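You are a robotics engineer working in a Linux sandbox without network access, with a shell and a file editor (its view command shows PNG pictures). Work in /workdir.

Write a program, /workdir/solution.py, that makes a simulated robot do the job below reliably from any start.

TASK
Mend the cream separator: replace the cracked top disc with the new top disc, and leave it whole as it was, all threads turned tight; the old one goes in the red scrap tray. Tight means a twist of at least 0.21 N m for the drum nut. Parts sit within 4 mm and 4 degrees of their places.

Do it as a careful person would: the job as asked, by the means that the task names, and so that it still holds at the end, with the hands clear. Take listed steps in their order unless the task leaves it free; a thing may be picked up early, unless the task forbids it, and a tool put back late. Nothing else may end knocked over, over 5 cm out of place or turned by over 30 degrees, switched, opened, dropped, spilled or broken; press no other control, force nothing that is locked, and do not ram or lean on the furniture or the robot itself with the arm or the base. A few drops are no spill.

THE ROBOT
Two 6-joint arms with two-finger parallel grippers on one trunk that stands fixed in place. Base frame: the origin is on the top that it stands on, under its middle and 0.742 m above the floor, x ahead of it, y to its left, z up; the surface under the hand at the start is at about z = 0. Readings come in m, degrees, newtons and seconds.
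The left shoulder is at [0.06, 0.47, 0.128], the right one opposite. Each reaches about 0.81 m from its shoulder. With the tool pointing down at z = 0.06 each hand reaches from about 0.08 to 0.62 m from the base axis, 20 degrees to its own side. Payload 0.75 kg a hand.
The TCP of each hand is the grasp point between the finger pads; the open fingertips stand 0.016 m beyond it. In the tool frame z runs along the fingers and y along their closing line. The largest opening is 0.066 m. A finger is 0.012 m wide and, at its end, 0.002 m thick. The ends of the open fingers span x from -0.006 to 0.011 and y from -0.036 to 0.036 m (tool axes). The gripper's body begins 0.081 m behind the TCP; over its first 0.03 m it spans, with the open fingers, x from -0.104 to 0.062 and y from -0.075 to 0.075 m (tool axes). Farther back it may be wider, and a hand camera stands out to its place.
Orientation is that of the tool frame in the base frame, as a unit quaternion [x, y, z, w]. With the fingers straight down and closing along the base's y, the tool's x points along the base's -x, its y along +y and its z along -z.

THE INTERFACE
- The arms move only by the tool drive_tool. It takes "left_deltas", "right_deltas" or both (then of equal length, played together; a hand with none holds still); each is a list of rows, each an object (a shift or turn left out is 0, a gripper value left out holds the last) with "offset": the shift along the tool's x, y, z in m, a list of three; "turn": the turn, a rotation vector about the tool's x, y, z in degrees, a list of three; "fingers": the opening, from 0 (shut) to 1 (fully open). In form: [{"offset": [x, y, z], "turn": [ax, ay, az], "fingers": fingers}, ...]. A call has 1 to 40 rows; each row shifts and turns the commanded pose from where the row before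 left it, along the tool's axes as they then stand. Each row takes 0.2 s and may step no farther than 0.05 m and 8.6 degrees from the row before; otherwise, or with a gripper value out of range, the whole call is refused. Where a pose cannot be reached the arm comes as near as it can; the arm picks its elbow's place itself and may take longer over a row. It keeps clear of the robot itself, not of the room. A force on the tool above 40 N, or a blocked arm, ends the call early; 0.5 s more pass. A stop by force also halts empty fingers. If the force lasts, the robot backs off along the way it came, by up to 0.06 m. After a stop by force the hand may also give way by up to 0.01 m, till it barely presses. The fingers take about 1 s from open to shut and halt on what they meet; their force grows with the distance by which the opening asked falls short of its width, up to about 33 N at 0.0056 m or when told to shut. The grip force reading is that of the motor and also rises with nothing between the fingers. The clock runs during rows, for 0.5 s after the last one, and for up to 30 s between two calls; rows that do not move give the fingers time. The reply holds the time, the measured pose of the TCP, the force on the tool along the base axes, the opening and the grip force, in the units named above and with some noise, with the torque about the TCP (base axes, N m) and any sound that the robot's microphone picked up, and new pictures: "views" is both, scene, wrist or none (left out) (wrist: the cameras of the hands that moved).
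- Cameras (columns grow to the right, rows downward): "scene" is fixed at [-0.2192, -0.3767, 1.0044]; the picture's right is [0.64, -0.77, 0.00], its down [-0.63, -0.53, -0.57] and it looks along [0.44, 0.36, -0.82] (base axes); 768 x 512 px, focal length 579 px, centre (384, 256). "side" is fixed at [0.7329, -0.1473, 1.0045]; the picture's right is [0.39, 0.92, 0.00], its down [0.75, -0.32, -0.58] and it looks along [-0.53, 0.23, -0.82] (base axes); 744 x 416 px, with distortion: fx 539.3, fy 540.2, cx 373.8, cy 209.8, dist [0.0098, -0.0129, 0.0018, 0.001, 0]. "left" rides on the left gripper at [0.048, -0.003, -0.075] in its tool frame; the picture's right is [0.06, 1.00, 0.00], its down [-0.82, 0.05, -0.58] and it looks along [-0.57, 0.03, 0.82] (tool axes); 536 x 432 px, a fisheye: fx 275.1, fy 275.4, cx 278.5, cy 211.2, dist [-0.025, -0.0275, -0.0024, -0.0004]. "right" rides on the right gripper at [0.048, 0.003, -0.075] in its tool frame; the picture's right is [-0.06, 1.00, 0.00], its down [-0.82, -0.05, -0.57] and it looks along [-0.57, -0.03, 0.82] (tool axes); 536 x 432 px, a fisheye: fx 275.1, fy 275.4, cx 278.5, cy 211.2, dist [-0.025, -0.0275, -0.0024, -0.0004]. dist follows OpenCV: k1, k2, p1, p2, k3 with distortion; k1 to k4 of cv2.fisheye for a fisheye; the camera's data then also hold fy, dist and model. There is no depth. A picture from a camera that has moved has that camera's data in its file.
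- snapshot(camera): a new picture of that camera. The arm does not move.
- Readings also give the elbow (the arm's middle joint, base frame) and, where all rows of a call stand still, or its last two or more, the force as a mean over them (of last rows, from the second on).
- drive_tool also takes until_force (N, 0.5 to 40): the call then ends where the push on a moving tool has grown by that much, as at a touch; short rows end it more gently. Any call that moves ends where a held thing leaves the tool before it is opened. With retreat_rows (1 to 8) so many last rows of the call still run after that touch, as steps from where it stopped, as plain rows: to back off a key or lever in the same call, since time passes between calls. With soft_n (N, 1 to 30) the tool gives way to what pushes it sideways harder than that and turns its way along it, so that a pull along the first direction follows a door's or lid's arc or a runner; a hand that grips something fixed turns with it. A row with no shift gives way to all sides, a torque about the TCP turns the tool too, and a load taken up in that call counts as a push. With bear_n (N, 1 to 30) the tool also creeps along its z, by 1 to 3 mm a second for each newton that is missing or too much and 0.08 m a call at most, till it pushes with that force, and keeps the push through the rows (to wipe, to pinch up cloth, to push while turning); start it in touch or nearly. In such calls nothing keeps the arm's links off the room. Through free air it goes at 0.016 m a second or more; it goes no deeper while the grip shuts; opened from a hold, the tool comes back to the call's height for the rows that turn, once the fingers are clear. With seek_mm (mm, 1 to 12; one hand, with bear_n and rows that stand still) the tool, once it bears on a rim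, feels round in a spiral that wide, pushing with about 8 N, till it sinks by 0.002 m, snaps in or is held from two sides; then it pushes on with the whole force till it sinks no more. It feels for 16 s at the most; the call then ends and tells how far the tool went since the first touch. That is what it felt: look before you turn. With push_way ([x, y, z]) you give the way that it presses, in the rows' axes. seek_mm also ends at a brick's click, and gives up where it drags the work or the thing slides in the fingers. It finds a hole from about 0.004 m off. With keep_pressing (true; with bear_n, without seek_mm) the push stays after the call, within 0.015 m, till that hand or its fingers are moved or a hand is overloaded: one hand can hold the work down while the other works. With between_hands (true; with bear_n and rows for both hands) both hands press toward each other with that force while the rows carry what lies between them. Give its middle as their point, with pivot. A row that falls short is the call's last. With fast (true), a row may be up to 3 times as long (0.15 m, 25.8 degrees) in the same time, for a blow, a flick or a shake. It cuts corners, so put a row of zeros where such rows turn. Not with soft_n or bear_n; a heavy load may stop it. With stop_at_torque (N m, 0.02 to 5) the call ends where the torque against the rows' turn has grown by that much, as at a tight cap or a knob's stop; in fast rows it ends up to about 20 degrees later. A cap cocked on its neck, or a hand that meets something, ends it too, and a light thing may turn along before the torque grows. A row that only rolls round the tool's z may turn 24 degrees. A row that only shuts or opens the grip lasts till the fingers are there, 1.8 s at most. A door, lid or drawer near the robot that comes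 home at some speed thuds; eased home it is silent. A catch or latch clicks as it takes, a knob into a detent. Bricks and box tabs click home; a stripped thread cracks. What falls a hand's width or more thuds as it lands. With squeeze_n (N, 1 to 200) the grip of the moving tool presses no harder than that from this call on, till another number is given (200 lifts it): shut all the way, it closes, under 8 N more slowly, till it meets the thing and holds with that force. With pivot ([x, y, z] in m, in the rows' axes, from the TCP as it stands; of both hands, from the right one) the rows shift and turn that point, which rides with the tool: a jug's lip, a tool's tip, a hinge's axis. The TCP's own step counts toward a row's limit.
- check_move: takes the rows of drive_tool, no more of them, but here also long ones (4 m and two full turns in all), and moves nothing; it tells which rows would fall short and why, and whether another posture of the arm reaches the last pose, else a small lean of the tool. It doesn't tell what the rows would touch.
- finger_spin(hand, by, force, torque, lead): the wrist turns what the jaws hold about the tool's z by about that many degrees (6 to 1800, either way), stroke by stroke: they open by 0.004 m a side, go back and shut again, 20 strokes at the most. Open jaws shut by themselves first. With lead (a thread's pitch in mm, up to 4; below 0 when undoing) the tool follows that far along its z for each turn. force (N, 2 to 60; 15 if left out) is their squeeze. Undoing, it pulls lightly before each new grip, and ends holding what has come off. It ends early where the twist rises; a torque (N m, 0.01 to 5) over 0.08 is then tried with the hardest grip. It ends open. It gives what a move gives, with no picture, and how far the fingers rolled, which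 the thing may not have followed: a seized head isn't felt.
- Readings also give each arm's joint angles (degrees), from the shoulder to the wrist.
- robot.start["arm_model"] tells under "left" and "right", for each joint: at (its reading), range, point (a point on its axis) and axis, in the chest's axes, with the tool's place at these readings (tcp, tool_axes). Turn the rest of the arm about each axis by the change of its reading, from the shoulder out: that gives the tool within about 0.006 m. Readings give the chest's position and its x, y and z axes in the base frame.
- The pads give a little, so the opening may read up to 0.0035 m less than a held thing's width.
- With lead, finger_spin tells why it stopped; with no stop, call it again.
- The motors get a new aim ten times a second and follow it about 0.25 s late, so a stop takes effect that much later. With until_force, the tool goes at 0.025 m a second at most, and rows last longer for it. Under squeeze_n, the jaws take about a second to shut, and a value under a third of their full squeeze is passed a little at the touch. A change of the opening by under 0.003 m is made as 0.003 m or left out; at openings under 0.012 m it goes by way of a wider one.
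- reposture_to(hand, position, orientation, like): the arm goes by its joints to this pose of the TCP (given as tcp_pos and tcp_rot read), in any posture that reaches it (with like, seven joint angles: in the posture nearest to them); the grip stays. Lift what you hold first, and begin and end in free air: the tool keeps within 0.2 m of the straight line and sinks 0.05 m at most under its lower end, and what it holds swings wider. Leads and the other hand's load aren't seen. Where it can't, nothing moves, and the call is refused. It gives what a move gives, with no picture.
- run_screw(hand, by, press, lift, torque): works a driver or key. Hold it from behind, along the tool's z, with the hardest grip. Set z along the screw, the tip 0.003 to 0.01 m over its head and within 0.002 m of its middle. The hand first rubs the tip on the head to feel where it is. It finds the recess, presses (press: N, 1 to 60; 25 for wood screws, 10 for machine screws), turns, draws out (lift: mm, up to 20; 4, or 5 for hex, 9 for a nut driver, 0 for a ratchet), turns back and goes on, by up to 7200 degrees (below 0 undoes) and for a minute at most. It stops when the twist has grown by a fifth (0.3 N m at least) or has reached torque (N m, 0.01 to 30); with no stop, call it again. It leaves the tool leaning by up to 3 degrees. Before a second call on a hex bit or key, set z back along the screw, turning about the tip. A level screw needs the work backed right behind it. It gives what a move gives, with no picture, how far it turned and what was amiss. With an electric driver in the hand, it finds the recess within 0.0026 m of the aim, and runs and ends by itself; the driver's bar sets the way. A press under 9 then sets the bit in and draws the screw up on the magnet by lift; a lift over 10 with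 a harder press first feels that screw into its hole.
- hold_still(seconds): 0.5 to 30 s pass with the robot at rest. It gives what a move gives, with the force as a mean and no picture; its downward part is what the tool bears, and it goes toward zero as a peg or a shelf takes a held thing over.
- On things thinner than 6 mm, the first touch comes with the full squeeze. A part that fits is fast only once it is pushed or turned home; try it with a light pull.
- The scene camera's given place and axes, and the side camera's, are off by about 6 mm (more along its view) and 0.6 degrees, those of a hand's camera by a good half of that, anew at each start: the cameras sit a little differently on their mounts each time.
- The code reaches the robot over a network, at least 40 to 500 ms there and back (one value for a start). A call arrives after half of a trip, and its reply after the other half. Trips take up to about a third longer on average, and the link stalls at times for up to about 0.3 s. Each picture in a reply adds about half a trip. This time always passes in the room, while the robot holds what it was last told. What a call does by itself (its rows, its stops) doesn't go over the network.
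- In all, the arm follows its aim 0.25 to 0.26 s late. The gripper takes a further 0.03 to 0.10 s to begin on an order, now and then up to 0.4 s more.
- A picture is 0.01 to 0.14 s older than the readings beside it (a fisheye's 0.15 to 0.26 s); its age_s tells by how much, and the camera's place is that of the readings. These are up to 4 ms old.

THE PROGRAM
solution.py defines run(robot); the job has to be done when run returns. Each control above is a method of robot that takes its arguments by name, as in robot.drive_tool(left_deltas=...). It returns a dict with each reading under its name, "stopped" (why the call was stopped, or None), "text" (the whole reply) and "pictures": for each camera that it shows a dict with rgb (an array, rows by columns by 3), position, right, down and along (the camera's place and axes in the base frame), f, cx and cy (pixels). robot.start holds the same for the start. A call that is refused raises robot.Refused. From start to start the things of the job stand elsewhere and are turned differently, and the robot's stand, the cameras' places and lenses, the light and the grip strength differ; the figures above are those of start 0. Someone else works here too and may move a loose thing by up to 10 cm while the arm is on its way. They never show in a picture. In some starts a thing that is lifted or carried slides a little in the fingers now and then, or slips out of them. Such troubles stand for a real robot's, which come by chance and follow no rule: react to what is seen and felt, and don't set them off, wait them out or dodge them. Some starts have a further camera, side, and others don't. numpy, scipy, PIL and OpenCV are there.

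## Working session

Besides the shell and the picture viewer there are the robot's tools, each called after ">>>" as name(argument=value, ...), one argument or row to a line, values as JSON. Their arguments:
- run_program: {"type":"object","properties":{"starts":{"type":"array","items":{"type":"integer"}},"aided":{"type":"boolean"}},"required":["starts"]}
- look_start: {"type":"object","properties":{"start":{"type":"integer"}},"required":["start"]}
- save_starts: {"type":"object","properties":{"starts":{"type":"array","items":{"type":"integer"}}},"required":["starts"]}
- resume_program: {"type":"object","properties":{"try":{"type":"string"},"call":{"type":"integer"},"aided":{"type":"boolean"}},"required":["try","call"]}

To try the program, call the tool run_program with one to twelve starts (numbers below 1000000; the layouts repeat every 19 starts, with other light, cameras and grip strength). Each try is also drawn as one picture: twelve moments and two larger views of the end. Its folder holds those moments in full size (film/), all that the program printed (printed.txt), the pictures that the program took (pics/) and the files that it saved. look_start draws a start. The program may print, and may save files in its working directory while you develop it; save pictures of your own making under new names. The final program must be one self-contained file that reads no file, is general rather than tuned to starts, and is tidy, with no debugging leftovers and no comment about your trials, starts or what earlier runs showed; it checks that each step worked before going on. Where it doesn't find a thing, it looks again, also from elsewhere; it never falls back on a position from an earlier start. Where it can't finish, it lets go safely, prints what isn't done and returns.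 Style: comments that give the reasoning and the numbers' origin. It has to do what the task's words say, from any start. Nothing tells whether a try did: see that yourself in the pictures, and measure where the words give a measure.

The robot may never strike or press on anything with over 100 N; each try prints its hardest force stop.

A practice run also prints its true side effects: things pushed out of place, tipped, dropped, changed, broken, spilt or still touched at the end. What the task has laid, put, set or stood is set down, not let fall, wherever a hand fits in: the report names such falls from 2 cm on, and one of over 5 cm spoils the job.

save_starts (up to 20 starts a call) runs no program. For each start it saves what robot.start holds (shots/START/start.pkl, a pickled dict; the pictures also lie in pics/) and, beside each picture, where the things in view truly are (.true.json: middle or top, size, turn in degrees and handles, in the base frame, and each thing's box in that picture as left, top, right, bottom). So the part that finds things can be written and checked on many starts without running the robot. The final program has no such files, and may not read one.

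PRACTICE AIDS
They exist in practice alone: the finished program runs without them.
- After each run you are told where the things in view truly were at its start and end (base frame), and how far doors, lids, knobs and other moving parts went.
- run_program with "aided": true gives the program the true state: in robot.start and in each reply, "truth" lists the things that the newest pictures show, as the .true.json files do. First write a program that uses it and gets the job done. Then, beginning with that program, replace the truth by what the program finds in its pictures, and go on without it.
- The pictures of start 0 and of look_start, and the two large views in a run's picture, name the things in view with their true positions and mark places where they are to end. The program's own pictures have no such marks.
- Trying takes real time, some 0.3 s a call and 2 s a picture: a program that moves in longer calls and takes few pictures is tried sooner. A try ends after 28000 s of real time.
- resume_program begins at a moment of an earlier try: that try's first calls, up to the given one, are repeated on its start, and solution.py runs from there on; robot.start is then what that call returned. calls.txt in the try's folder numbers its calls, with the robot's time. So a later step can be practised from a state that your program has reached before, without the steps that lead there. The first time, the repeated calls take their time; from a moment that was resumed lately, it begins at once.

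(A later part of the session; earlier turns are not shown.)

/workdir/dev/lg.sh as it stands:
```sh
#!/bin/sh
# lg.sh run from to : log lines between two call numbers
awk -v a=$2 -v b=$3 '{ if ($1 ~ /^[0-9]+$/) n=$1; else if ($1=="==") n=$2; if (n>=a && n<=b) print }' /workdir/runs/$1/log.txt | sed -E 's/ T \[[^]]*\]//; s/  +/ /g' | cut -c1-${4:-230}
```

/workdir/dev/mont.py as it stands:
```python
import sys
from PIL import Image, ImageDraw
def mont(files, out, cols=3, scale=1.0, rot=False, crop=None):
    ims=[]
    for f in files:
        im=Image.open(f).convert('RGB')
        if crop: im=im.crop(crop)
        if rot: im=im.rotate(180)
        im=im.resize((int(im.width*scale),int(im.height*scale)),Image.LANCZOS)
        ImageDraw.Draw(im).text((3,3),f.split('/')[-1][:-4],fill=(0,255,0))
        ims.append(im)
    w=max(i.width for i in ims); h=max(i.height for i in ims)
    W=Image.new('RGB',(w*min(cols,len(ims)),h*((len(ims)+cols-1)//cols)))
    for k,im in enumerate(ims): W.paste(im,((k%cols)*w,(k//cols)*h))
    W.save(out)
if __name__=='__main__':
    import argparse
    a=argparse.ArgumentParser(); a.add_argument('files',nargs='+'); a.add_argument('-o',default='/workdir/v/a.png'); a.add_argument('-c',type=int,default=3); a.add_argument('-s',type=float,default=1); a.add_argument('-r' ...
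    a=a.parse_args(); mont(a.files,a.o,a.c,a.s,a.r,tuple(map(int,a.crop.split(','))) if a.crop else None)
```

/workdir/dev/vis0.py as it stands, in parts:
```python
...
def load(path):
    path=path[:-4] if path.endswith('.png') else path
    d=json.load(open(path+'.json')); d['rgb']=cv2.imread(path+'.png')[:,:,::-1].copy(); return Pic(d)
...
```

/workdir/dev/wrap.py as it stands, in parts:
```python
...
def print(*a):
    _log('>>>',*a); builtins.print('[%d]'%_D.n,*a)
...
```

View /workdir/v/a.png

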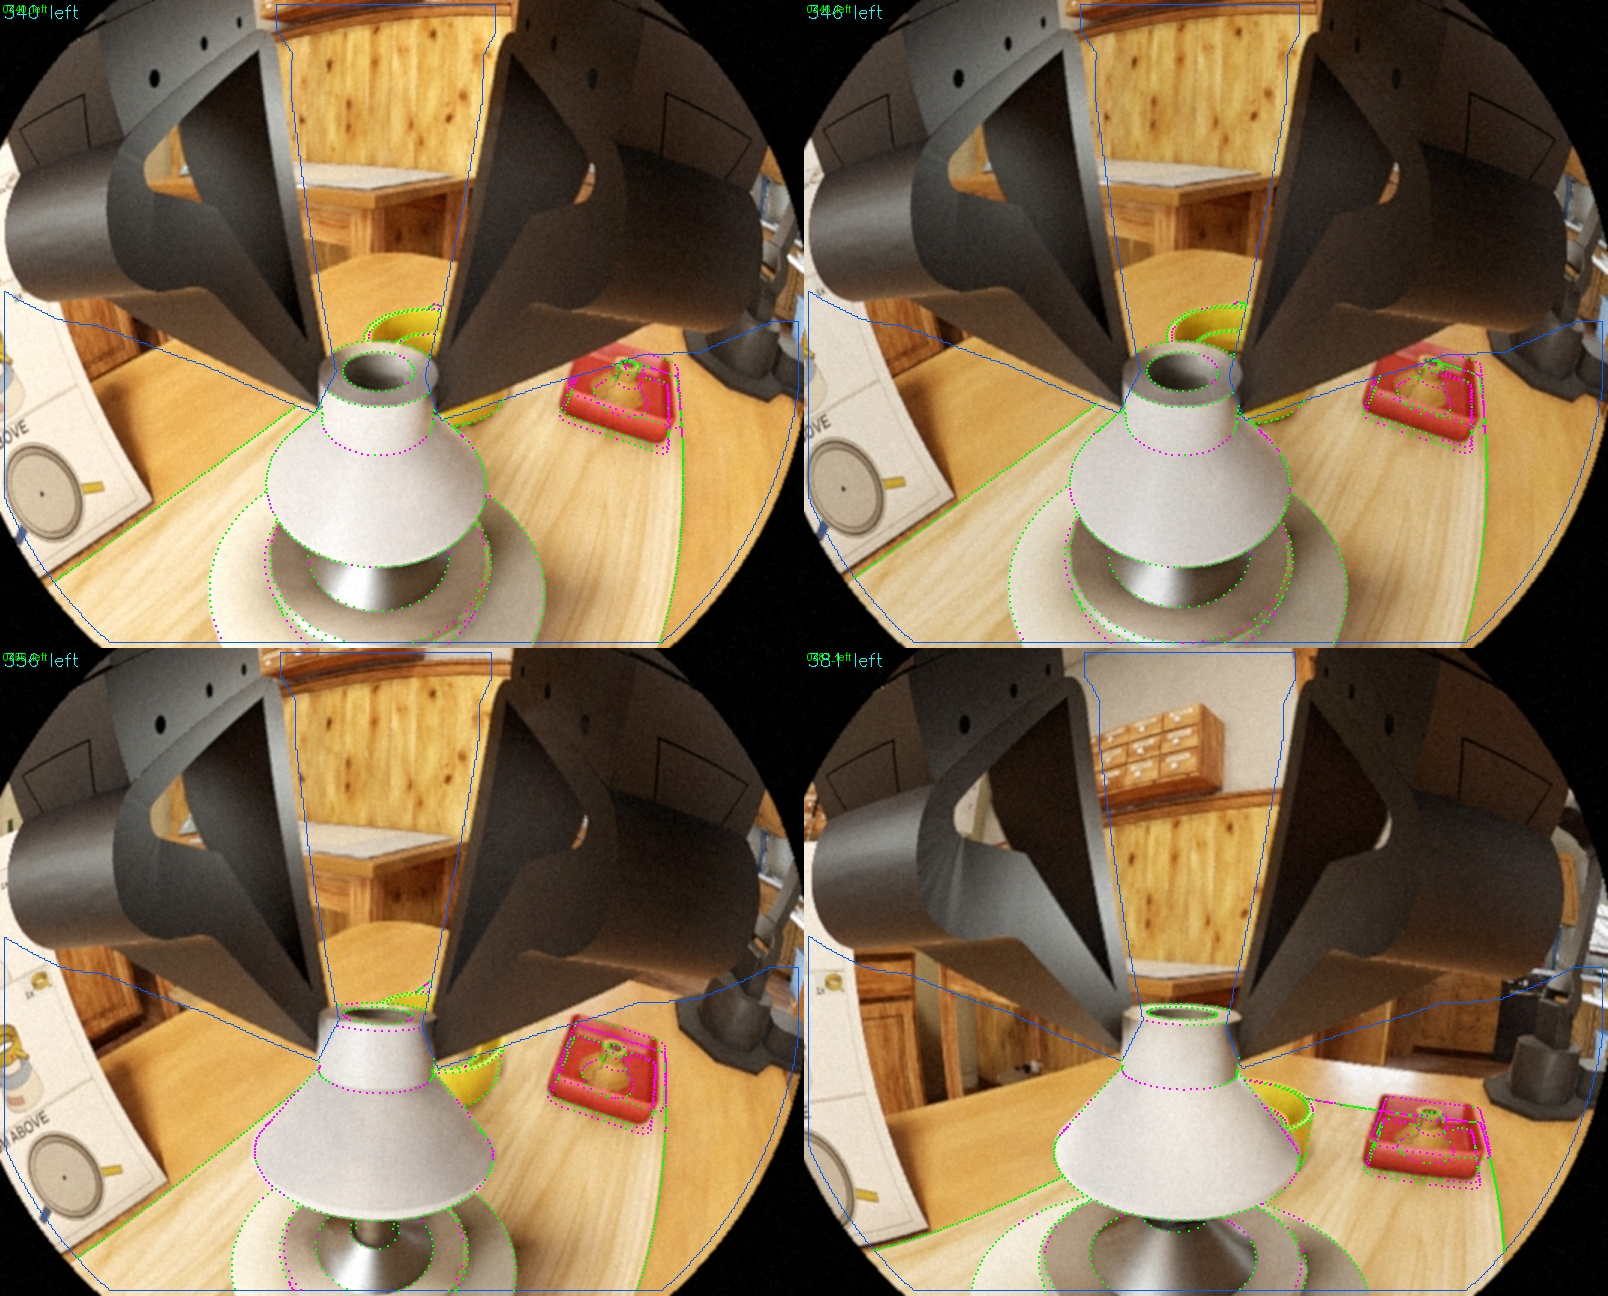

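```bash
cd /workdir; dev/lg.sh 019_start16 556 625 260| grep "yellow\|>>>" | grep -v "==" | cut -c1-330 | head -50; grep "FIND" runs/019_start16/log.txt | tail -1;  grep "FIND" runs/019_start12/log.txt | cut -c1-500
```

```text
 see hand True 36/0.81/n352/z1.2 yellow spout [ 418.8 -168.1 12.8] tilt 0.1 yaw -89.3 [err [-6. -3. 0.] tilt 0 yaw -90.0] 
 see hand True 6/0.83/n12/z0.8 PIPE yellow spout [ 418.8 -168.1 12.8] tilt 0.1 yaw -89.4 [err [-6. -3. 0.] tilt 0 yaw -90.0] seat -109.9
 see hand True 40/0.84/n475/z1.2 yellow spout [ 419. -168.2 12.8] tilt 0.1 yaw -89.5 [err [-6. -3. 0.] tilt 0 yaw -90.0] 
 see hand True 8/0.85/n17/z0.9 PIPE yellow spout [ 418.9 -168.2 12.8] tilt 0.1 yaw -89.5 [err [-6. -3. 0.] tilt 0 yaw -90.0] seat -109.9
 see hand False -6/0.16/n520/z0.7 -1/0.28/n494/z2.3 yellow spout [ 418.9 -168.2 12.8] tilt 0.1 yaw -89.5 [err [ 16. -65. 0.] tilt 0 yaw -91.0] 
>>> Looking again, since the yellow spout doesn't show where it was.
 missing True 8/0.43/n162/z1.5 -1/0.24/n189/z0.5 yellow spout [ 418.9 -168.2 12.8] tilt 0.1 yaw -89.5 [err [ 16. -65. 0.] tilt 0 yaw -91.0]
>>> The yellow spout has been moved.
 STOCK ['yellow spout'] new disc [-0.7 -0.5 0.2] [ 0.2 -0. 15.1] | hood [ 0. -0.1 0.1] [-0.1 0.2 -0.1] | nut [-0.1 -0.1 0.2] [-0.1 -0. -0. ] | blue spout [-0.6 0.2 -0.2] [-0. 0.1 0.2]
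 see hand True 35/0.81/n389/z2.4 yellow spout [ 397.2 -106.6 11.9] tilt 0.0 yaw 90.4 [err [-6. -4. -1.] tilt 0 yaw -91.0] 
 see hand False 0/0.30/n10/z0.7 1/0.32/n10/z0.1 PIPE yellow spout [ 397.2 -106.6 11.9] tilt 0.0 yaw 90.4 [err [-6. -4. -1.] tilt 0 yaw -91.0] seat -109.9
 see hand True 39/0.84/n445/z1.4 yellow spout [ 397.3 -106.4 11.9] tilt 0.0 yaw 90.2 [err [-6. -3. -1.] tilt 0 yaw -91.0] 
 see hand False 1/0.45/n8/z0.5 2/0.44/n9/z0.1 PIPE yellow spout [ 397.3 -106.4 11.9] tilt 0.0 yaw 90.2 [err [-6. -3. -1.] tilt 0 yaw -91.0] seat -109.9
 see hand True 40/0.85/n443/z1.4 yellow spout [ 397.5 -106.3 12. ] tilt 0.1 yaw 90.2 [err [-6. -3. -1.] tilt 0 yaw -91.0] 
 see hand True 41/0.87/n432/z1.2 yellow spout [ 397.6 -106.1 12. ] tilt 0.1 yaw 90.2 [err [-6. -3. -1.] tilt 0 yaw -91.0] 
 see hand True 38/0.84/n391/z1.4 yellow spout [ 394.2 -106.6 29.7] tilt 2.5 yaw 88.5 [err [-5. -3. 1.] tilt 2 yaw -92.0] 
 see hand True 40/0.85/n392/z0.5 yellow spout [ 422.5 -163.5 167.8] tilt 1.4 yaw 90.2 [err [-5. -2. 1.] tilt 1 yaw -91.0] 
 see hand True -inf/0.00/n3/z0.0 4/0.66/n14/z1.6 PIPE yellow spout [ 422.2 -164. 166.8] tilt 1.4 yaw 80.7 [err [-6. -3. 0.] tilt 1 yaw -91.0] seat -109.9
 see fixed False -4/0.07/n27/z0.2 -4/0.08/n27/z0.8 PIPE yellow spout [ 422.2 -164. 166.8] tilt 1.4 yaw 80.7 [err [-6. -3. 0.] tilt 1 yaw -91.0] seat -109.9
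 see fixed False 3/0.52/n14/z0.9 4/0.57/n14/z0.5 PIPE yellow spout [ 422.3 -164. 166.8] tilt 1.4 yaw 80.7 [err [-6. -3. 0.] tilt 1 yaw -91.0] seat -109.9
 see hand True 39/0.83/n402/z0.3 yellow spout [ 420.6 -168.3 27.5] tilt 0.4 yaw 90.1 [err [-5. -3. 1.] tilt 0 yaw -81.0] 
 see hand False -2/0.07/n14/z0.5 0/0.30/n10/z0.8 PIPE yellow spout [ 420.6 -168.3 27.5] tilt 0.4 yaw 90.1 [err [-5. -3. 1.] tilt 0 yaw -81.0] seat -109.9
 see hand True 36/0.79/n398/z1.0 yellow spout [ 421.6 -168.5 12.8] tilt 0.1 yaw 90.7 [err [-5. -3. 0.] tilt 0 yaw -81.0] 
 see hand False 1/0.32/n26/z0.2 1/0.32/n26/z0.0 PIPE yellow spout [ 421.6 -168.5 12.8] tilt 0.1 yaw 90.7 [err [-5. -3. 0.] tilt 0 yaw -81.0] seat -109.9
 see hand True 36/0.80/n398/z0.3 yellow spout [ 421.6 -168.5 12.8] tilt 0.0 yaw 90.8 [err [-5. -3. 0.] tilt 0 yaw -81.0] 
>>> Looking again, since the yellow spout needs another grip.
 missing False 29/0.80/n156/z0.2 25/0.71/n180/z1.0 yellow spout [ 421.6 -168.5 12.8] tilt 0.0 yaw 90.8 [err [-5. -3. 0.] tilt 0 yaw -81.0]
 see fixed False 1/0.39/n15/z0.9 2/0.39/n15/z0.3 PIPE yellow spout [ 421.6 -168.5 12.8] tilt 0.0 yaw 90.8 [err [-5. -3. 0.] tilt 0 yaw -81.0] seat -109.9
 STOCK ['yellow spout'] new disc [-0.7 -0.5 0.2] [ 0.2 -0. 15.1] | hood [ 0. -0.1 0.1] [-0.1 0.2 -0.1] | nut [-0.1 -0.1 0.2] [-0.1 -0. -0. ] | blue spout [-0.6 0.1 -0.1] [-0. 0.1 0.5]
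 see hand True 36/0.80/n352/z0.7 yellow spout [ 421.5 -168.3 12.8] tilt 0.1 yaw 90.8 [err [-5. -3. 0.] tilt 0 yaw -81.0] 
 see hand False -inf/0.00/n7/z0.0 2/0.44/n19/z1.2 PIPE yellow spout [ 421.5 -168.3 12.8] tilt 0.1 yaw 90.8 [err [-5. -3. 0.] tilt 0 yaw -81.0] seat -109.9
 see hand True 39/0.82/n503/z0.6 yellow spout [ 421.8 -168.1 12.8] tilt 0.1 yaw 90.8 [err [-5. -3. 0.] tilt 0 yaw -81.0] 
 see hand False -2/0.14/n20/z0.2 3/0.39/n38/z1.1 PIPE yellow spout [ 421.8 -168.1 12.8] tilt 0.1 yaw 90.8 [err [-5. -3. 0.] tilt 0 yaw -81.0] seat -109.9
 see hand True 38/0.80/n534/z1.0 yellow spout [ 421.7 -168.1 12.8] tilt 0.1 yaw 90.9 [err [-5. -3. 0.] tilt 0 yaw -81.0] 
 see hand False -2/0.21/n37/z1.5 5/0.43/n55/z0.9 PIPE yellow spout [ 421.7 -168.1 12.8] tilt 0.1 yaw 90.9 [err [-5. -3. 0.] tilt 0 yaw -81.0] seat -109.9
 see hand True 36/0.78/n507/z1.1 yellow spout [ 421.8 -168.1 12.8] tilt 0.1 yaw 90.8 [err [-5. -3. 0.] tilt 0 yaw -81.0] 
 see hand False -1/0.23/n63/z0.7 1/0.29/n70/z0.9 PIPE yellow spout [ 421.8 -168.1 12.8] tilt 0.1 yaw 90.8 [err [-5. -3. 0.] tilt 0 yaw -81.0] seat -109.9
 see hand True 29/0.71/n474/z2.0 yellow spout [ 415.9 -167.4 32.6] tilt 3.5 yaw 87.8 [err [-5. -2. 0.] tilt 3 yaw -86.0] 
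 see hand False -3/0.17/n65/z0.2 -3/0.17/n73/z0.6 PIPE yellow spout [ 415.9 -167.4 32.6] tilt 3.5 yaw 87.8 [err [-5. -2. 0.] tilt 3 yaw -86.0] seat -109.9
 see hand True 36/0.77/n473/z0.6 yellow spout [350.1 40.7 173.1] tilt 0.9 yaw -109.9 [err [-5. -3. 2.] tilt 1 yaw 76.0] 
 see hand False 1/0.27/n63/z0.2 1/0.27/n71/z0.4 PIPE yellow spout [349. 41. 172.9] tilt 1.1 yaw -109.9 [err [-6. -2. 1.] tilt 1 yaw 76.0] seat -109.9
 see hand True 36/0.77/n473/z0.2 yellow spout [348.8 43.3 164.2] tilt 0.2 yaw -110.0 [err [-5. -2. 1.] tilt 0 yaw 76.0] 
 see hand False -1/0.23/n63/z0.1 1/0.28/n71/z0.6 PIPE yellow spout [348.7 43.4 164.1] tilt 0.3 yaw -110.0 [err [-5. -2. 1.] tilt 0 yaw 76.0] seat -109.9
      FIND True 27/0.80/n128/z0.2 26/0.77/n168/z1.8 25/0.81/n126/z2.0 28/0.77/n170/z1.1 4/0.33/n165/z0.4 8/0.39/n188/z0.4 2/0.30/n172/z0.4 28/0.77/n169/z0.2 26/0.80/n129/z1.4 25/0.71/n189/z1.5 23/0.71/n151/z1.2 2/0.29/n180/z0.3 0/0.25/n203/z0.1 21/0.78/n188/z4.1 27/0.80/n141/z1.4 yellow spout [ 397.2 -106.9   11.8] tilt 0.0 yaw 89.9 [err [-6. -4. -1.] tilt 0 yaw -91.0]
      FIND True 32/0.97/n138/z3.1 37/0.98/n138/z0.2 35/0.96/n132/z1.3 35/0.96/n132/z1.1 85/0.83/n359/z1.2 60/0.66/n336/z2.2 84/0.82/n367/z2.6 55/0.69/n262/z2.2 17/0.38/n292/z2.1 85/0.84/n398/z5.2 60/0.70/n302/z3.1 7/0.34/n269/z1.6 81/0.77/n322/z1.9 105/0.87/n416/z2.2 47/0.67/n263/z4.1 67/0.71/n398/z2.6 47/0.67/n295/z4.9 78/0.80/n355/z3.0 58/0.68/n298/z2.2 92/0.83/n395/z1.6 3/0.29/n299/z2.9 base [355.6  49.   12. ] tilt 0.1 yaw -0.1
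      FIND True 23/0.78/n93/z0.7 0/0.77/n29/z4.6 16/0.66/n94/z1.6 18/0.78/n93/z3.0 2/0.78/n29/z4.2 17/0.68/n93/z1.5 6/0.53/n28/z0.5 22/0.78/n93/z1.1 -0/0.77/n29/z4.8 5/0.53/n66/z3.3 11/0.73/n32/z1.0 10/0.51/n93/z1.2 5/0.53/n30/z1.6 10/0.68/n32/z0.8 17/0.67/n93/z1.3 6/0.60/n26/z1.1 tray [ 259.7 -245.8   11.9] tilt 0.0 yaw 0.1 [err [-10.   4.  -0.] tilt 0 yaw -90.0]
      FIND True 17/0.79/n53/z0.2 10/0.61/n48/z1.4 3/0.38/n51/z1.3 6/0.45/n50/z0.2 6/0.55/n25/z0.3 6/0.44/n52/z0.5 11/0.62/n48/z0.2 4/0.39/n47/z0.2 -0/0.25/n45/z0.4 2/0.38/n45/z1.9 -5/0.11/n47/z1.2 new disc [226.8 -93.   12.1] tilt 0.0 yaw 0.0 [err [-1.  0. -0.] tilt 0 yaw -164.0]
```

```bash
cd /workdir; dev/lg.sh 019_start10 44 58 200| grep -v "==" | head -30; echo; dev/lg.sh 019_start13 198 203 300 | grep "missing\|FIND"; python dev/mont.py runs/019_start16/ov/0567_s*.jpg runs/019_start10/ov/0052_*.jpg  runs/019_start11/ov/0364_scene.jpg -c 2 -s 0.8
```

```text
 44 74s l 2 d [-4.5 -2.8 -9.2] [ 0.3 -1.1 -0.1] -> [419.5 311.3 201.7] F [1.0, 0.0, 0.1] op 21.6 0.0 j 33.4 
 45 75s l 2 d [ 0.3 0.9 -0.5] [ 0.1 -0.4 0.1] -> [420.7 310.9 205.5] F [2.0, -2.4, -0.2] op 21.6 0.0 j 33.6 
 see hand True 34/0.83/n243/z1.2 bowl [410.3 240.1 11.8] tilt 0.2 yaw 0.3 [err [-7. -2. -1.] tilt 0 yaw -90.0] 
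 see hand True 35/0.83/n242/z0.4 bowl [410.1 240. 11.8] tilt 0.2 yaw 0.3 [err [-7. -2. -1.] tilt 0 yaw -90.0] 
 47 78s l 8 d [ 107.9 121.1 -125. ] [-5.1 22.1 10.3] -> [284.9 438.2 297.6] F [-0.4, 1.0, -1.1] op 21.6 0.1 j 2.4 
 missing False 93/0.77/n456/z2.4 79/0.77/n346/z2.5 base [350.5 -59.9 12.2] tilt 0.1 yaw -0.0
 missing False 23/0.80/n88/z0.3 20/0.76/n81/z0.6 tray [ 310.3 -269.2 11.8] tilt 0.0 yaw -24.3 [err [-6. -3. -0.] tilt 0 yaw -24.0]
 missing False 15/0.73/n53/z0.5 15/0.74/n52/z0.2 new disc [ 174.2 -194. 7.8] tilt 16.6 yaw 0.2 [err [-6. -5. -0.] tilt 16 yaw -19.0]
 missing False 19/0.72/n90/z1.1 26/0.79/n125/z1.3 bowl [410.1 240. 11.8] tilt 0.2 yaw 0.3 [err [-7. -2. -1.] tilt 0 yaw -90.0]
 see fixed True 15/0.92/n31/z0.2 PIPE blue spout [347.8 -59.5 82. ] tilt 0.2 yaw 109.4 [err [-7. -4. 0.] tilt 0 yaw 109.0] rel [ 1. 2.2 -0.1] [ 0.1 0.1 -0.6] seat 109.9
 see fixed True 7/0.78/n19/z1.2 PIPE yellow spout [347.3 -60.5 115.1] tilt 0.0 yaw -112.3 [err [-6. -3. -0.] tilt 0 yaw -113.0] rel [ 0.9 -1.6 -0. ] [-0. 0.1 -2.8] seat -109.5
 see fixed True 9/0.86/n17/z0.2 PIPE blue spout [347.2 -59.9 82.1] tilt 0.2 yaw 108.9 [err [-7. -4. 0.] tilt 0 yaw 109.0] rel [ 1. 1.9 -0.1] [ 0.1 0.1 -1. ] seat 109.9
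 see fixed True 9/0.72/n27/z0.6 PIPE yellow spout [347.3 -60.4 115.2] tilt 0.0 yaw -112.4 [err [-6. -3. -0.] tilt 0 yaw -113.0] rel [ 0.9 -1.7 -0. ] [-0. 0.1 -3. ] seat -109.5
 STOCK ['old disc'] old disc [-0. -0. 0.] [0. 0. 0.] | hood [ 0. -0. -0.] [ 0. -0. -0.] | nut [-0. -0. 0.] [ 0. -0. -0.] | blue spout [ 1. 1.9 -0.1] [ 0.1 0.1 -1. ] | yellow spout [ 0.9 -1.7 -0. ] [-0
 50 81s r 2 d [0 0 0] [0 0 0] 0.30303030303030304 -> [ 279.9 -432.1 297.1] F [0.2, -1.1, 0.3] op 19.8 0.1 j -0.1 
 51 84s r 13 d [-147.5 281.9 107.5] [-2.6 -0.4 2.1] -> [ 358.4 -124.6 194.4] F [-2.7, -2.3, -1.6] op 19.8 0.1 j 40.6 
 see hand False 34/0.38/n857/z2.5 37/0.40/n819/z2.8 base [349.3 -60.2 12.2] tilt 0.1 yaw -0.0 [err [-6. -5. 0.] tilt 0 yaw -90.0] 
 yellow spout [347.3 -60.4 115.2] tilt 0.0 yaw -112.4 [err [-6. -3. -0.] tilt 0 yaw -113.0]
>>> Looking again, since the base doesn't show where it was.
 53 89s r 13 d [ 146. -279.3 -109.7] [ 2.2 0.3 -2. ] -> [ 283.1 -428.6 295.1] F [0.9, 0.8, 1.4] op 19.8 0.1 j 0.3 
 missing False 93/0.77/n452/z2.1 79/0.77/n346/z2.2 base [349.3 -60.2 12.2] tilt 0.1 yaw -0.0
 missing False 23/0.81/n88/z0.3 20/0.76/n81/z0.6 tray [ 310.3 -269.2 11.8] tilt 0.0 yaw -24.3 [err [-6. -3. -0.] tilt 0 yaw -24.0]
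 missing False 15/0.73/n53/z0.5 15/0.74/n52/z0.2 new disc [ 174.2 -194.1 7.8] tilt 16.6 yaw 0.2 [err [-6. -5. -0.] tilt 16 yaw -19.0]
 missing False 20/0.72/n90/z1.0 26/0.79/n125/z1.1 bowl [410.1 240. 11.8] tilt 0.2 yaw 0.3 [err [-7. -2. -1.] tilt 0 yaw -90.0]
 see fixed True 15/0.92/n31/z0.1 PIPE blue spout [347.1 -59.8 82.1] tilt 0.2 yaw 109.0 [err [-7. -4. 0.] tilt 0 yaw 109.0] rel [ 1. 1.9 -0.1] [ 0.1 0.1 -1. ] seat 109.9
 see fixed True 8/0.78/n19/z0.7 PIPE yellow spout [346.7 -60.3 115.2] tilt 0.0 yaw -112.1 [err [-6. -3. -0.] tilt 0 yaw -113.0] rel [ 0.9 -2. -0. ] [-0. 0.1 -2.6] seat -109.5
 see fixed True 8/0.85/n17/z0.2 PIPE blue spout [347. -60. 82.1] tilt 0.2 yaw 108.9 [err [-7. -4. 0.] tilt 0 yaw 109.0] rel [ 0.8 1.7 -0.1] [ 0.1 0.1 -1. ] seat 109.9
 see fixed True 9/0.72/n27/z0.4 PIPE yellow spout [346.6 -60.3 115.2] tilt 0.0 yaw -112.1 [err [-7. -3. -0.] tilt 0 yaw -113.0] rel [ 0.9 -2. -0. ] [-0. 0.1 -2.6] seat -109.5
 STOCK ['old disc'] old disc [-0. -0. 0.] [0. 0. 0.] | hood [ 0. -0. -0.] [ 0. -0. -0.] | nut [-0. -0. 0.] [ 0. -0. -0.] | blue spout [ 0.8 1.7 -0.1] [ 0.1 0.1 -1. ] | yellow spout [ 0.9 -2. -0. ] [-0
 56 91s r 2 d [0 0 0] [0 0 0] 0.30303030303030304 -> [ 282.5 -428.4 294.9] F [1.0, 0.0, 0.3] op 19.8 0.0 j 0.3 

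 missing False 50/0.85/n192/z1.6 33/0.77/n112/z1.5 base [352.7 40.1 12.1] tilt 0.1 yaw 2.1 [err [-2. -5. 0.] tilt 0 yaw -90.0]
 missing False 21/0.71/n103/z0.8 18/0.77/n60/z0.5 tray [ 268.5 -258.3 11.8] tilt 0.0 yaw 91.2 [err [-1. -8. -0.] tilt 0 yaw -90.0]
 missing False 17/0.77/n57/z0.1 15/0.78/n42/z0.4 new disc [ 247.2 -129.7 12.2] tilt 0.0 yaw 0.0 [err [-3. -8. -0.] tilt 0 yaw 87.0]
 missing False 27/0.85/n100/z0.3 24/0.74/n145/z1.8 blue spout [418.2 352. 12. ] tilt 0.0 yaw 123.2 [err [-12. -4. -0.] tilt 0 yaw 122.0]
 missing False 24/0.83/n152/z3.6 18/0.73/n129/z3.2 yellow spout [ 428.2 -248.2 11.6] tilt 0.1 yaw -121.4 [err [-5. 1. -1.] tilt 0 yaw -119.0]
 missing True 3/0.36/n158/z2.2 4/0.47/n31/z1.7 bowl [264.1 334.4 12.7] tilt 0.2 yaw 1.4 [err [ 4. -4. 0.] tilt 0 yaw -90.0]
 FIND True 32/0.85/n159/z0.7 7/0.60/n27/z0.8 7/0.38/n168/z0.3 21/0.85/n159/z4.7 7/0.60/n27/z0.7 5/0.37/n145/z1.4 6/0.38/n164/z1.6 -6/0.15/n127/z1.4 -3/0.20/n83/z1.0 11/0.79/n29/z0.4 26/0.83/n159/z3.2 8/0.79/n29/z2.7 25/0.82/n159/z3.3 -2/0.22/n74/z1.1 bowl [248.7 331.6 12.1] tilt 0.0 yaw -0.0 [err [-
```

View /workdir/v/a.png

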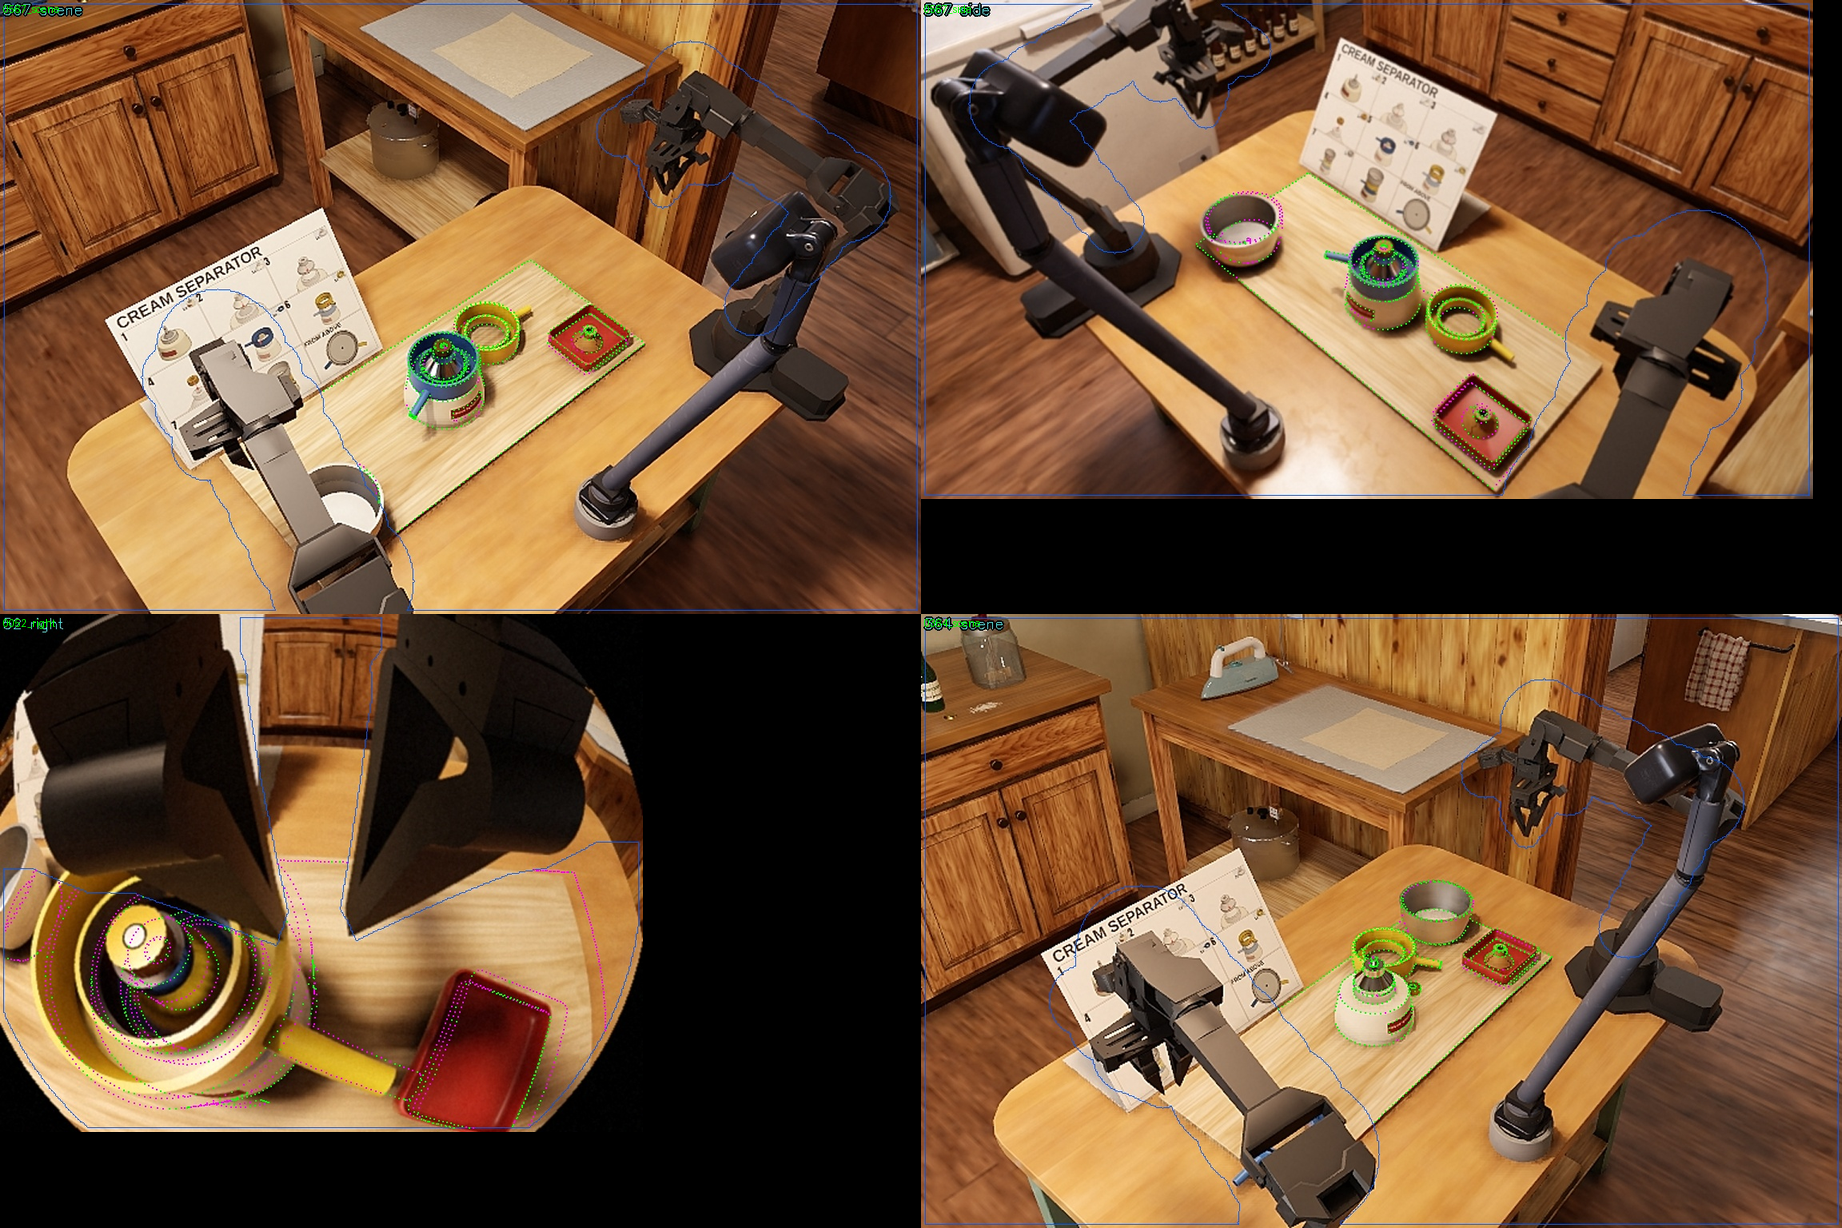

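```bash
cd /workdir; cat > dev/hist.py <<'EOF'
import sys,pickle,numpy as np
N={'separator base':'base','skim milk spout':'blue','cream spout':'yell'}
for run in sys.argv[1:]:
    last={}; out=[]; n=-1
    with open(f'/workdir/runs/{run}/log.pkl','rb') as f:
        while True:
            try: k,a,rep=pickle.load(f)
            except EOFError: break
            n+=1
            for t in rep.get('truth',[]):
                m=N.get(t['name'])
                if m and 'centre' in t:
                    z=t['centre'][2]
                    if m=='base' or (m=='blue' and abs(z-.102)<.002) or (m=='yell' and abs(z-.139)<.002):
                        v=round(t['yaw'])
                        if last.get(m)!=v: out.append('%d:%s%d'%(n,m[0:2],v)); last[m]=v
    print(run,' '.join(out))
EOF
python dev/hist.py 019_start{9,10,12,13,14,15,16,17,18,6}; python - <<'EOF'
import pickle
print([(i,list(pickle.load(open(f'/workdir/shots/{i}/start.pkl','rb'))['pictures'])) for i in range(19) if 'side' not in pickle.load(open(f'/workdir/shots/{i}/start.pkl','rb'))['pictures']])
EOF
dev/lg.sh 019_start13 500 640 | grep "PIPE blue" | cut -c1-200 | sed -E 's/blue spout \[[^]]*\] tilt [0-9.]+//'
```

```text
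019_start9 0:bl110 0:ye-110 20:ba-90 65:bl108 65:ye-114 97:bl109 682:bl110 717:ye-107
019_start10 0:bl110 0:ye-110 0:ba-90 28:bl109 28:ye-113 67:bl108 67:ye-117 407:ba-91 518:bl110 547:ye-110
019_start12 0:bl110 0:ye-110 20:ba-90 56:bl109 56:ye-113 88:bl110 564:ye-110
019_start13 0:bl110 0:ye-110 20:ba-90 27:bl111 27:ye-106 62:ye-109 550:bl113
019_start14 0:bl110 0:ye-110 0:ba-90 34:ye-107 70:ye-105 71:bl111 559:bl110 600:ye-109
019_start15 0:bl110 0:ye-110 0:ba-90 32:ye-111 68:ye-109 535:bl109 577:ye-107
019_start16 0:bl110 0:ye-110 20:ba-90 28:ye-109 66:bl109 66:ye-111 546:bl112 655:ye77 656:ye76
019_start17 0:bl110 0:ye-110 20:ba-90 64:bl109 64:ye-112 97:bl110 564:bl112 615:ye-111 654:bl113 655:ye-110 660:ye-111 770:bl115 770:ye-107 864:bl112 903:ye-111
019_start18 0:bl110 0:ye-110 0:ba-90 60:ye-109 554:ye-110
019_start6 0:bl110 0:ye-110 0:ba-90 60:bl112 60:ye-107 61:bl113 188:ba-91 587:bl110 638:ye-110
[]
 see hand False -1/0.11/n10/z0.1 -1/0.10/n11/z0.1 PIPE  yaw 123.8 [err [-9. -6. -0.] tilt 0 yaw 122.0] seat 111.9
 see hand False -1/0.10/n10/z0.1 -1/0.10/n11/z0.1 PIPE  yaw 123.8 [err [-9. -6. -0.] tilt 0 yaw 122.0] seat 111.9
 see hand False -1/0.10/n11/z0.1 -1/0.10/n11/z0.1 PIPE  yaw 123.8 [err [-9. -6. -0.] tilt 0 yaw 122.0] seat 111.9
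 see fixed True 9/0.91/n16/z0.1 PIPE  yaw 123.8 [err [-8. -6. -0.] tilt 0 yaw 122.0] seat 111.9
 see hand True 17/0.93/n36/z0.1 PIPE  yaw 121.4 [err [ 4. -7. 0.] tilt 0 yaw 122.0] seat 111.9
 see hand True 20/0.91/n51/z0.5 PIPE  yaw 121.5 [err [ 4. -7. 0.] tilt 0 yaw 122.0] seat 111.9
 see hand True 22/0.87/n66/z0.9 PIPE  yaw 121.6 [err [ 4. -7. 0.] tilt 0 yaw 122.0] seat 111.9
 see hand True 23/0.85/n78/z1.0 PIPE  yaw 121.6 [err [ 4. -7. 0.] tilt 0 yaw 122.0] seat 111.9
 see hand True 25/0.88/n80/z0.4 PIPE  yaw 124.8 [err [ 5. -7. 2.] tilt 2 yaw 125.0] seat 111.9
 see hand True 25/0.87/n80/z0.5 PIPE  yaw 112.0 [err [-2. -6. 1.] tilt 1 yaw 113.0] seat 111.9
 see hand True 25/0.87/n80/z0.6 PIPE  yaw 112.3 [err [-1. -6. 1.] tilt 0 yaw 113.0] seat 111.9
 see hand True 25/0.87/n80/z0.5 PIPE  yaw 112.0 [err [-1. -5. 0.] tilt 0 yaw 113.0] seat 111.9
 see hand True 21/0.94/n51/z0.2 PIPE  yaw 112.2 [err [-2. -6. 0.] tilt 0 yaw 113.0] rel [-0.3 1.6 0. ] [-0. 0. 0.3] seat 111.9
 see fixed True 7/0.95/n18/z2.4 PIPE  yaw 112.3 [err [-5. -8. 0.] tilt 0 yaw 113.0] rel [-0.3 1.6 -0.1] [-0. 0. 0.4] seat 111.9
 see fixed True 12/0.87/n25/z0.1 PIPE  yaw 112.4 [err [-5. -8. 0.] tilt 0 yaw 113.0] rel [-0.3 1.6 -0.1] [-0. 0.1 0.4] seat 111.9
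 see fixed True 10/0.96/n17/z0.8 PIPE  yaw 112.7 [err [-5. -7. 0.] tilt 0 yaw 113.0] rel [-0.3 1.4 -0.2] [0.2 0.1 0.8] seat 111.9
 see fixed True 12/0.87/n25/z0.2 PIPE  yaw 114.1 [err [-2. -7. 0.] tilt 0 yaw 113.0] rel [-0.3 1.4 -0.2] [0.2 0.1 2.2] seat 111.9
 see hand True -inf/0.00/n0/z0.0 3/0.65/n20/z2.6 PIPE  yaw 129.1 [err [-2. -7. 0.] tilt 0 yaw 113.0] rel [-0.3 1.4 -0.2] [ 0.2 0. 17.2] seat 111.9
 see hand False 3/0.44/n20/z0.6 3/0.45/n20/z0.6 PIPE  yaw 128.9 [err [-2. -7. 0.] tilt 0 yaw 113.0] rel [-0.3 1.4 -0.2] [ 0.2 0. 17. ] seat 111.9
 see hand False -inf/0.00/n0/z0.0 -1/0.33/n10/z1.8 PIPE  yaw 128.8 [err [-2. -7. 0.] tilt 0 yaw 113.0] rel [-0.3 1.4 -0.2] [ 0.2 0. 16.9] seat 111.9
 see hand True 0/0.25/n39/z0.3 15/0.96/n39/z2.7 PIPE  yaw 112.4 [err [-2. -7. 0.] tilt 0 yaw 113.0] rel [-0.3 1.4 -0.2] [0.2 0.1 0.4] seat 111.9
 see hand True 19/0.95/n42/z0.2 PIPE  yaw 112.4 [err [-2. -7. 0.] tilt 0 yaw 113.0] rel [-0.3 1.4 -0.2] [0.2 0.1 0.5] seat 111.9
 see hand True 17/0.97/n33/z0.1 PIPE  yaw 112.3 [err [-2. -7. 0.] tilt 0 yaw 113.0] rel [-0.4 1.6 -0.2] [0.2 0.1 0.4] seat 111.9
 see fixed True 8/0.95/n16/z1.8 PIPE  yaw 112.4 [err [-5. -8. 0.] tilt 0 yaw 113.0] rel [-0.4 1.6 -0.2] [0.2 0.1 0.4] seat 111.9
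 see fixed True 12/0.86/n25/z0.4 PIPE  yaw 112.5 [err [-5. -7. 0.] tilt 0 yaw 113.0] rel [-0.6 1.7 -0.2] [0.2 0.1 0.6] seat 111.9
```

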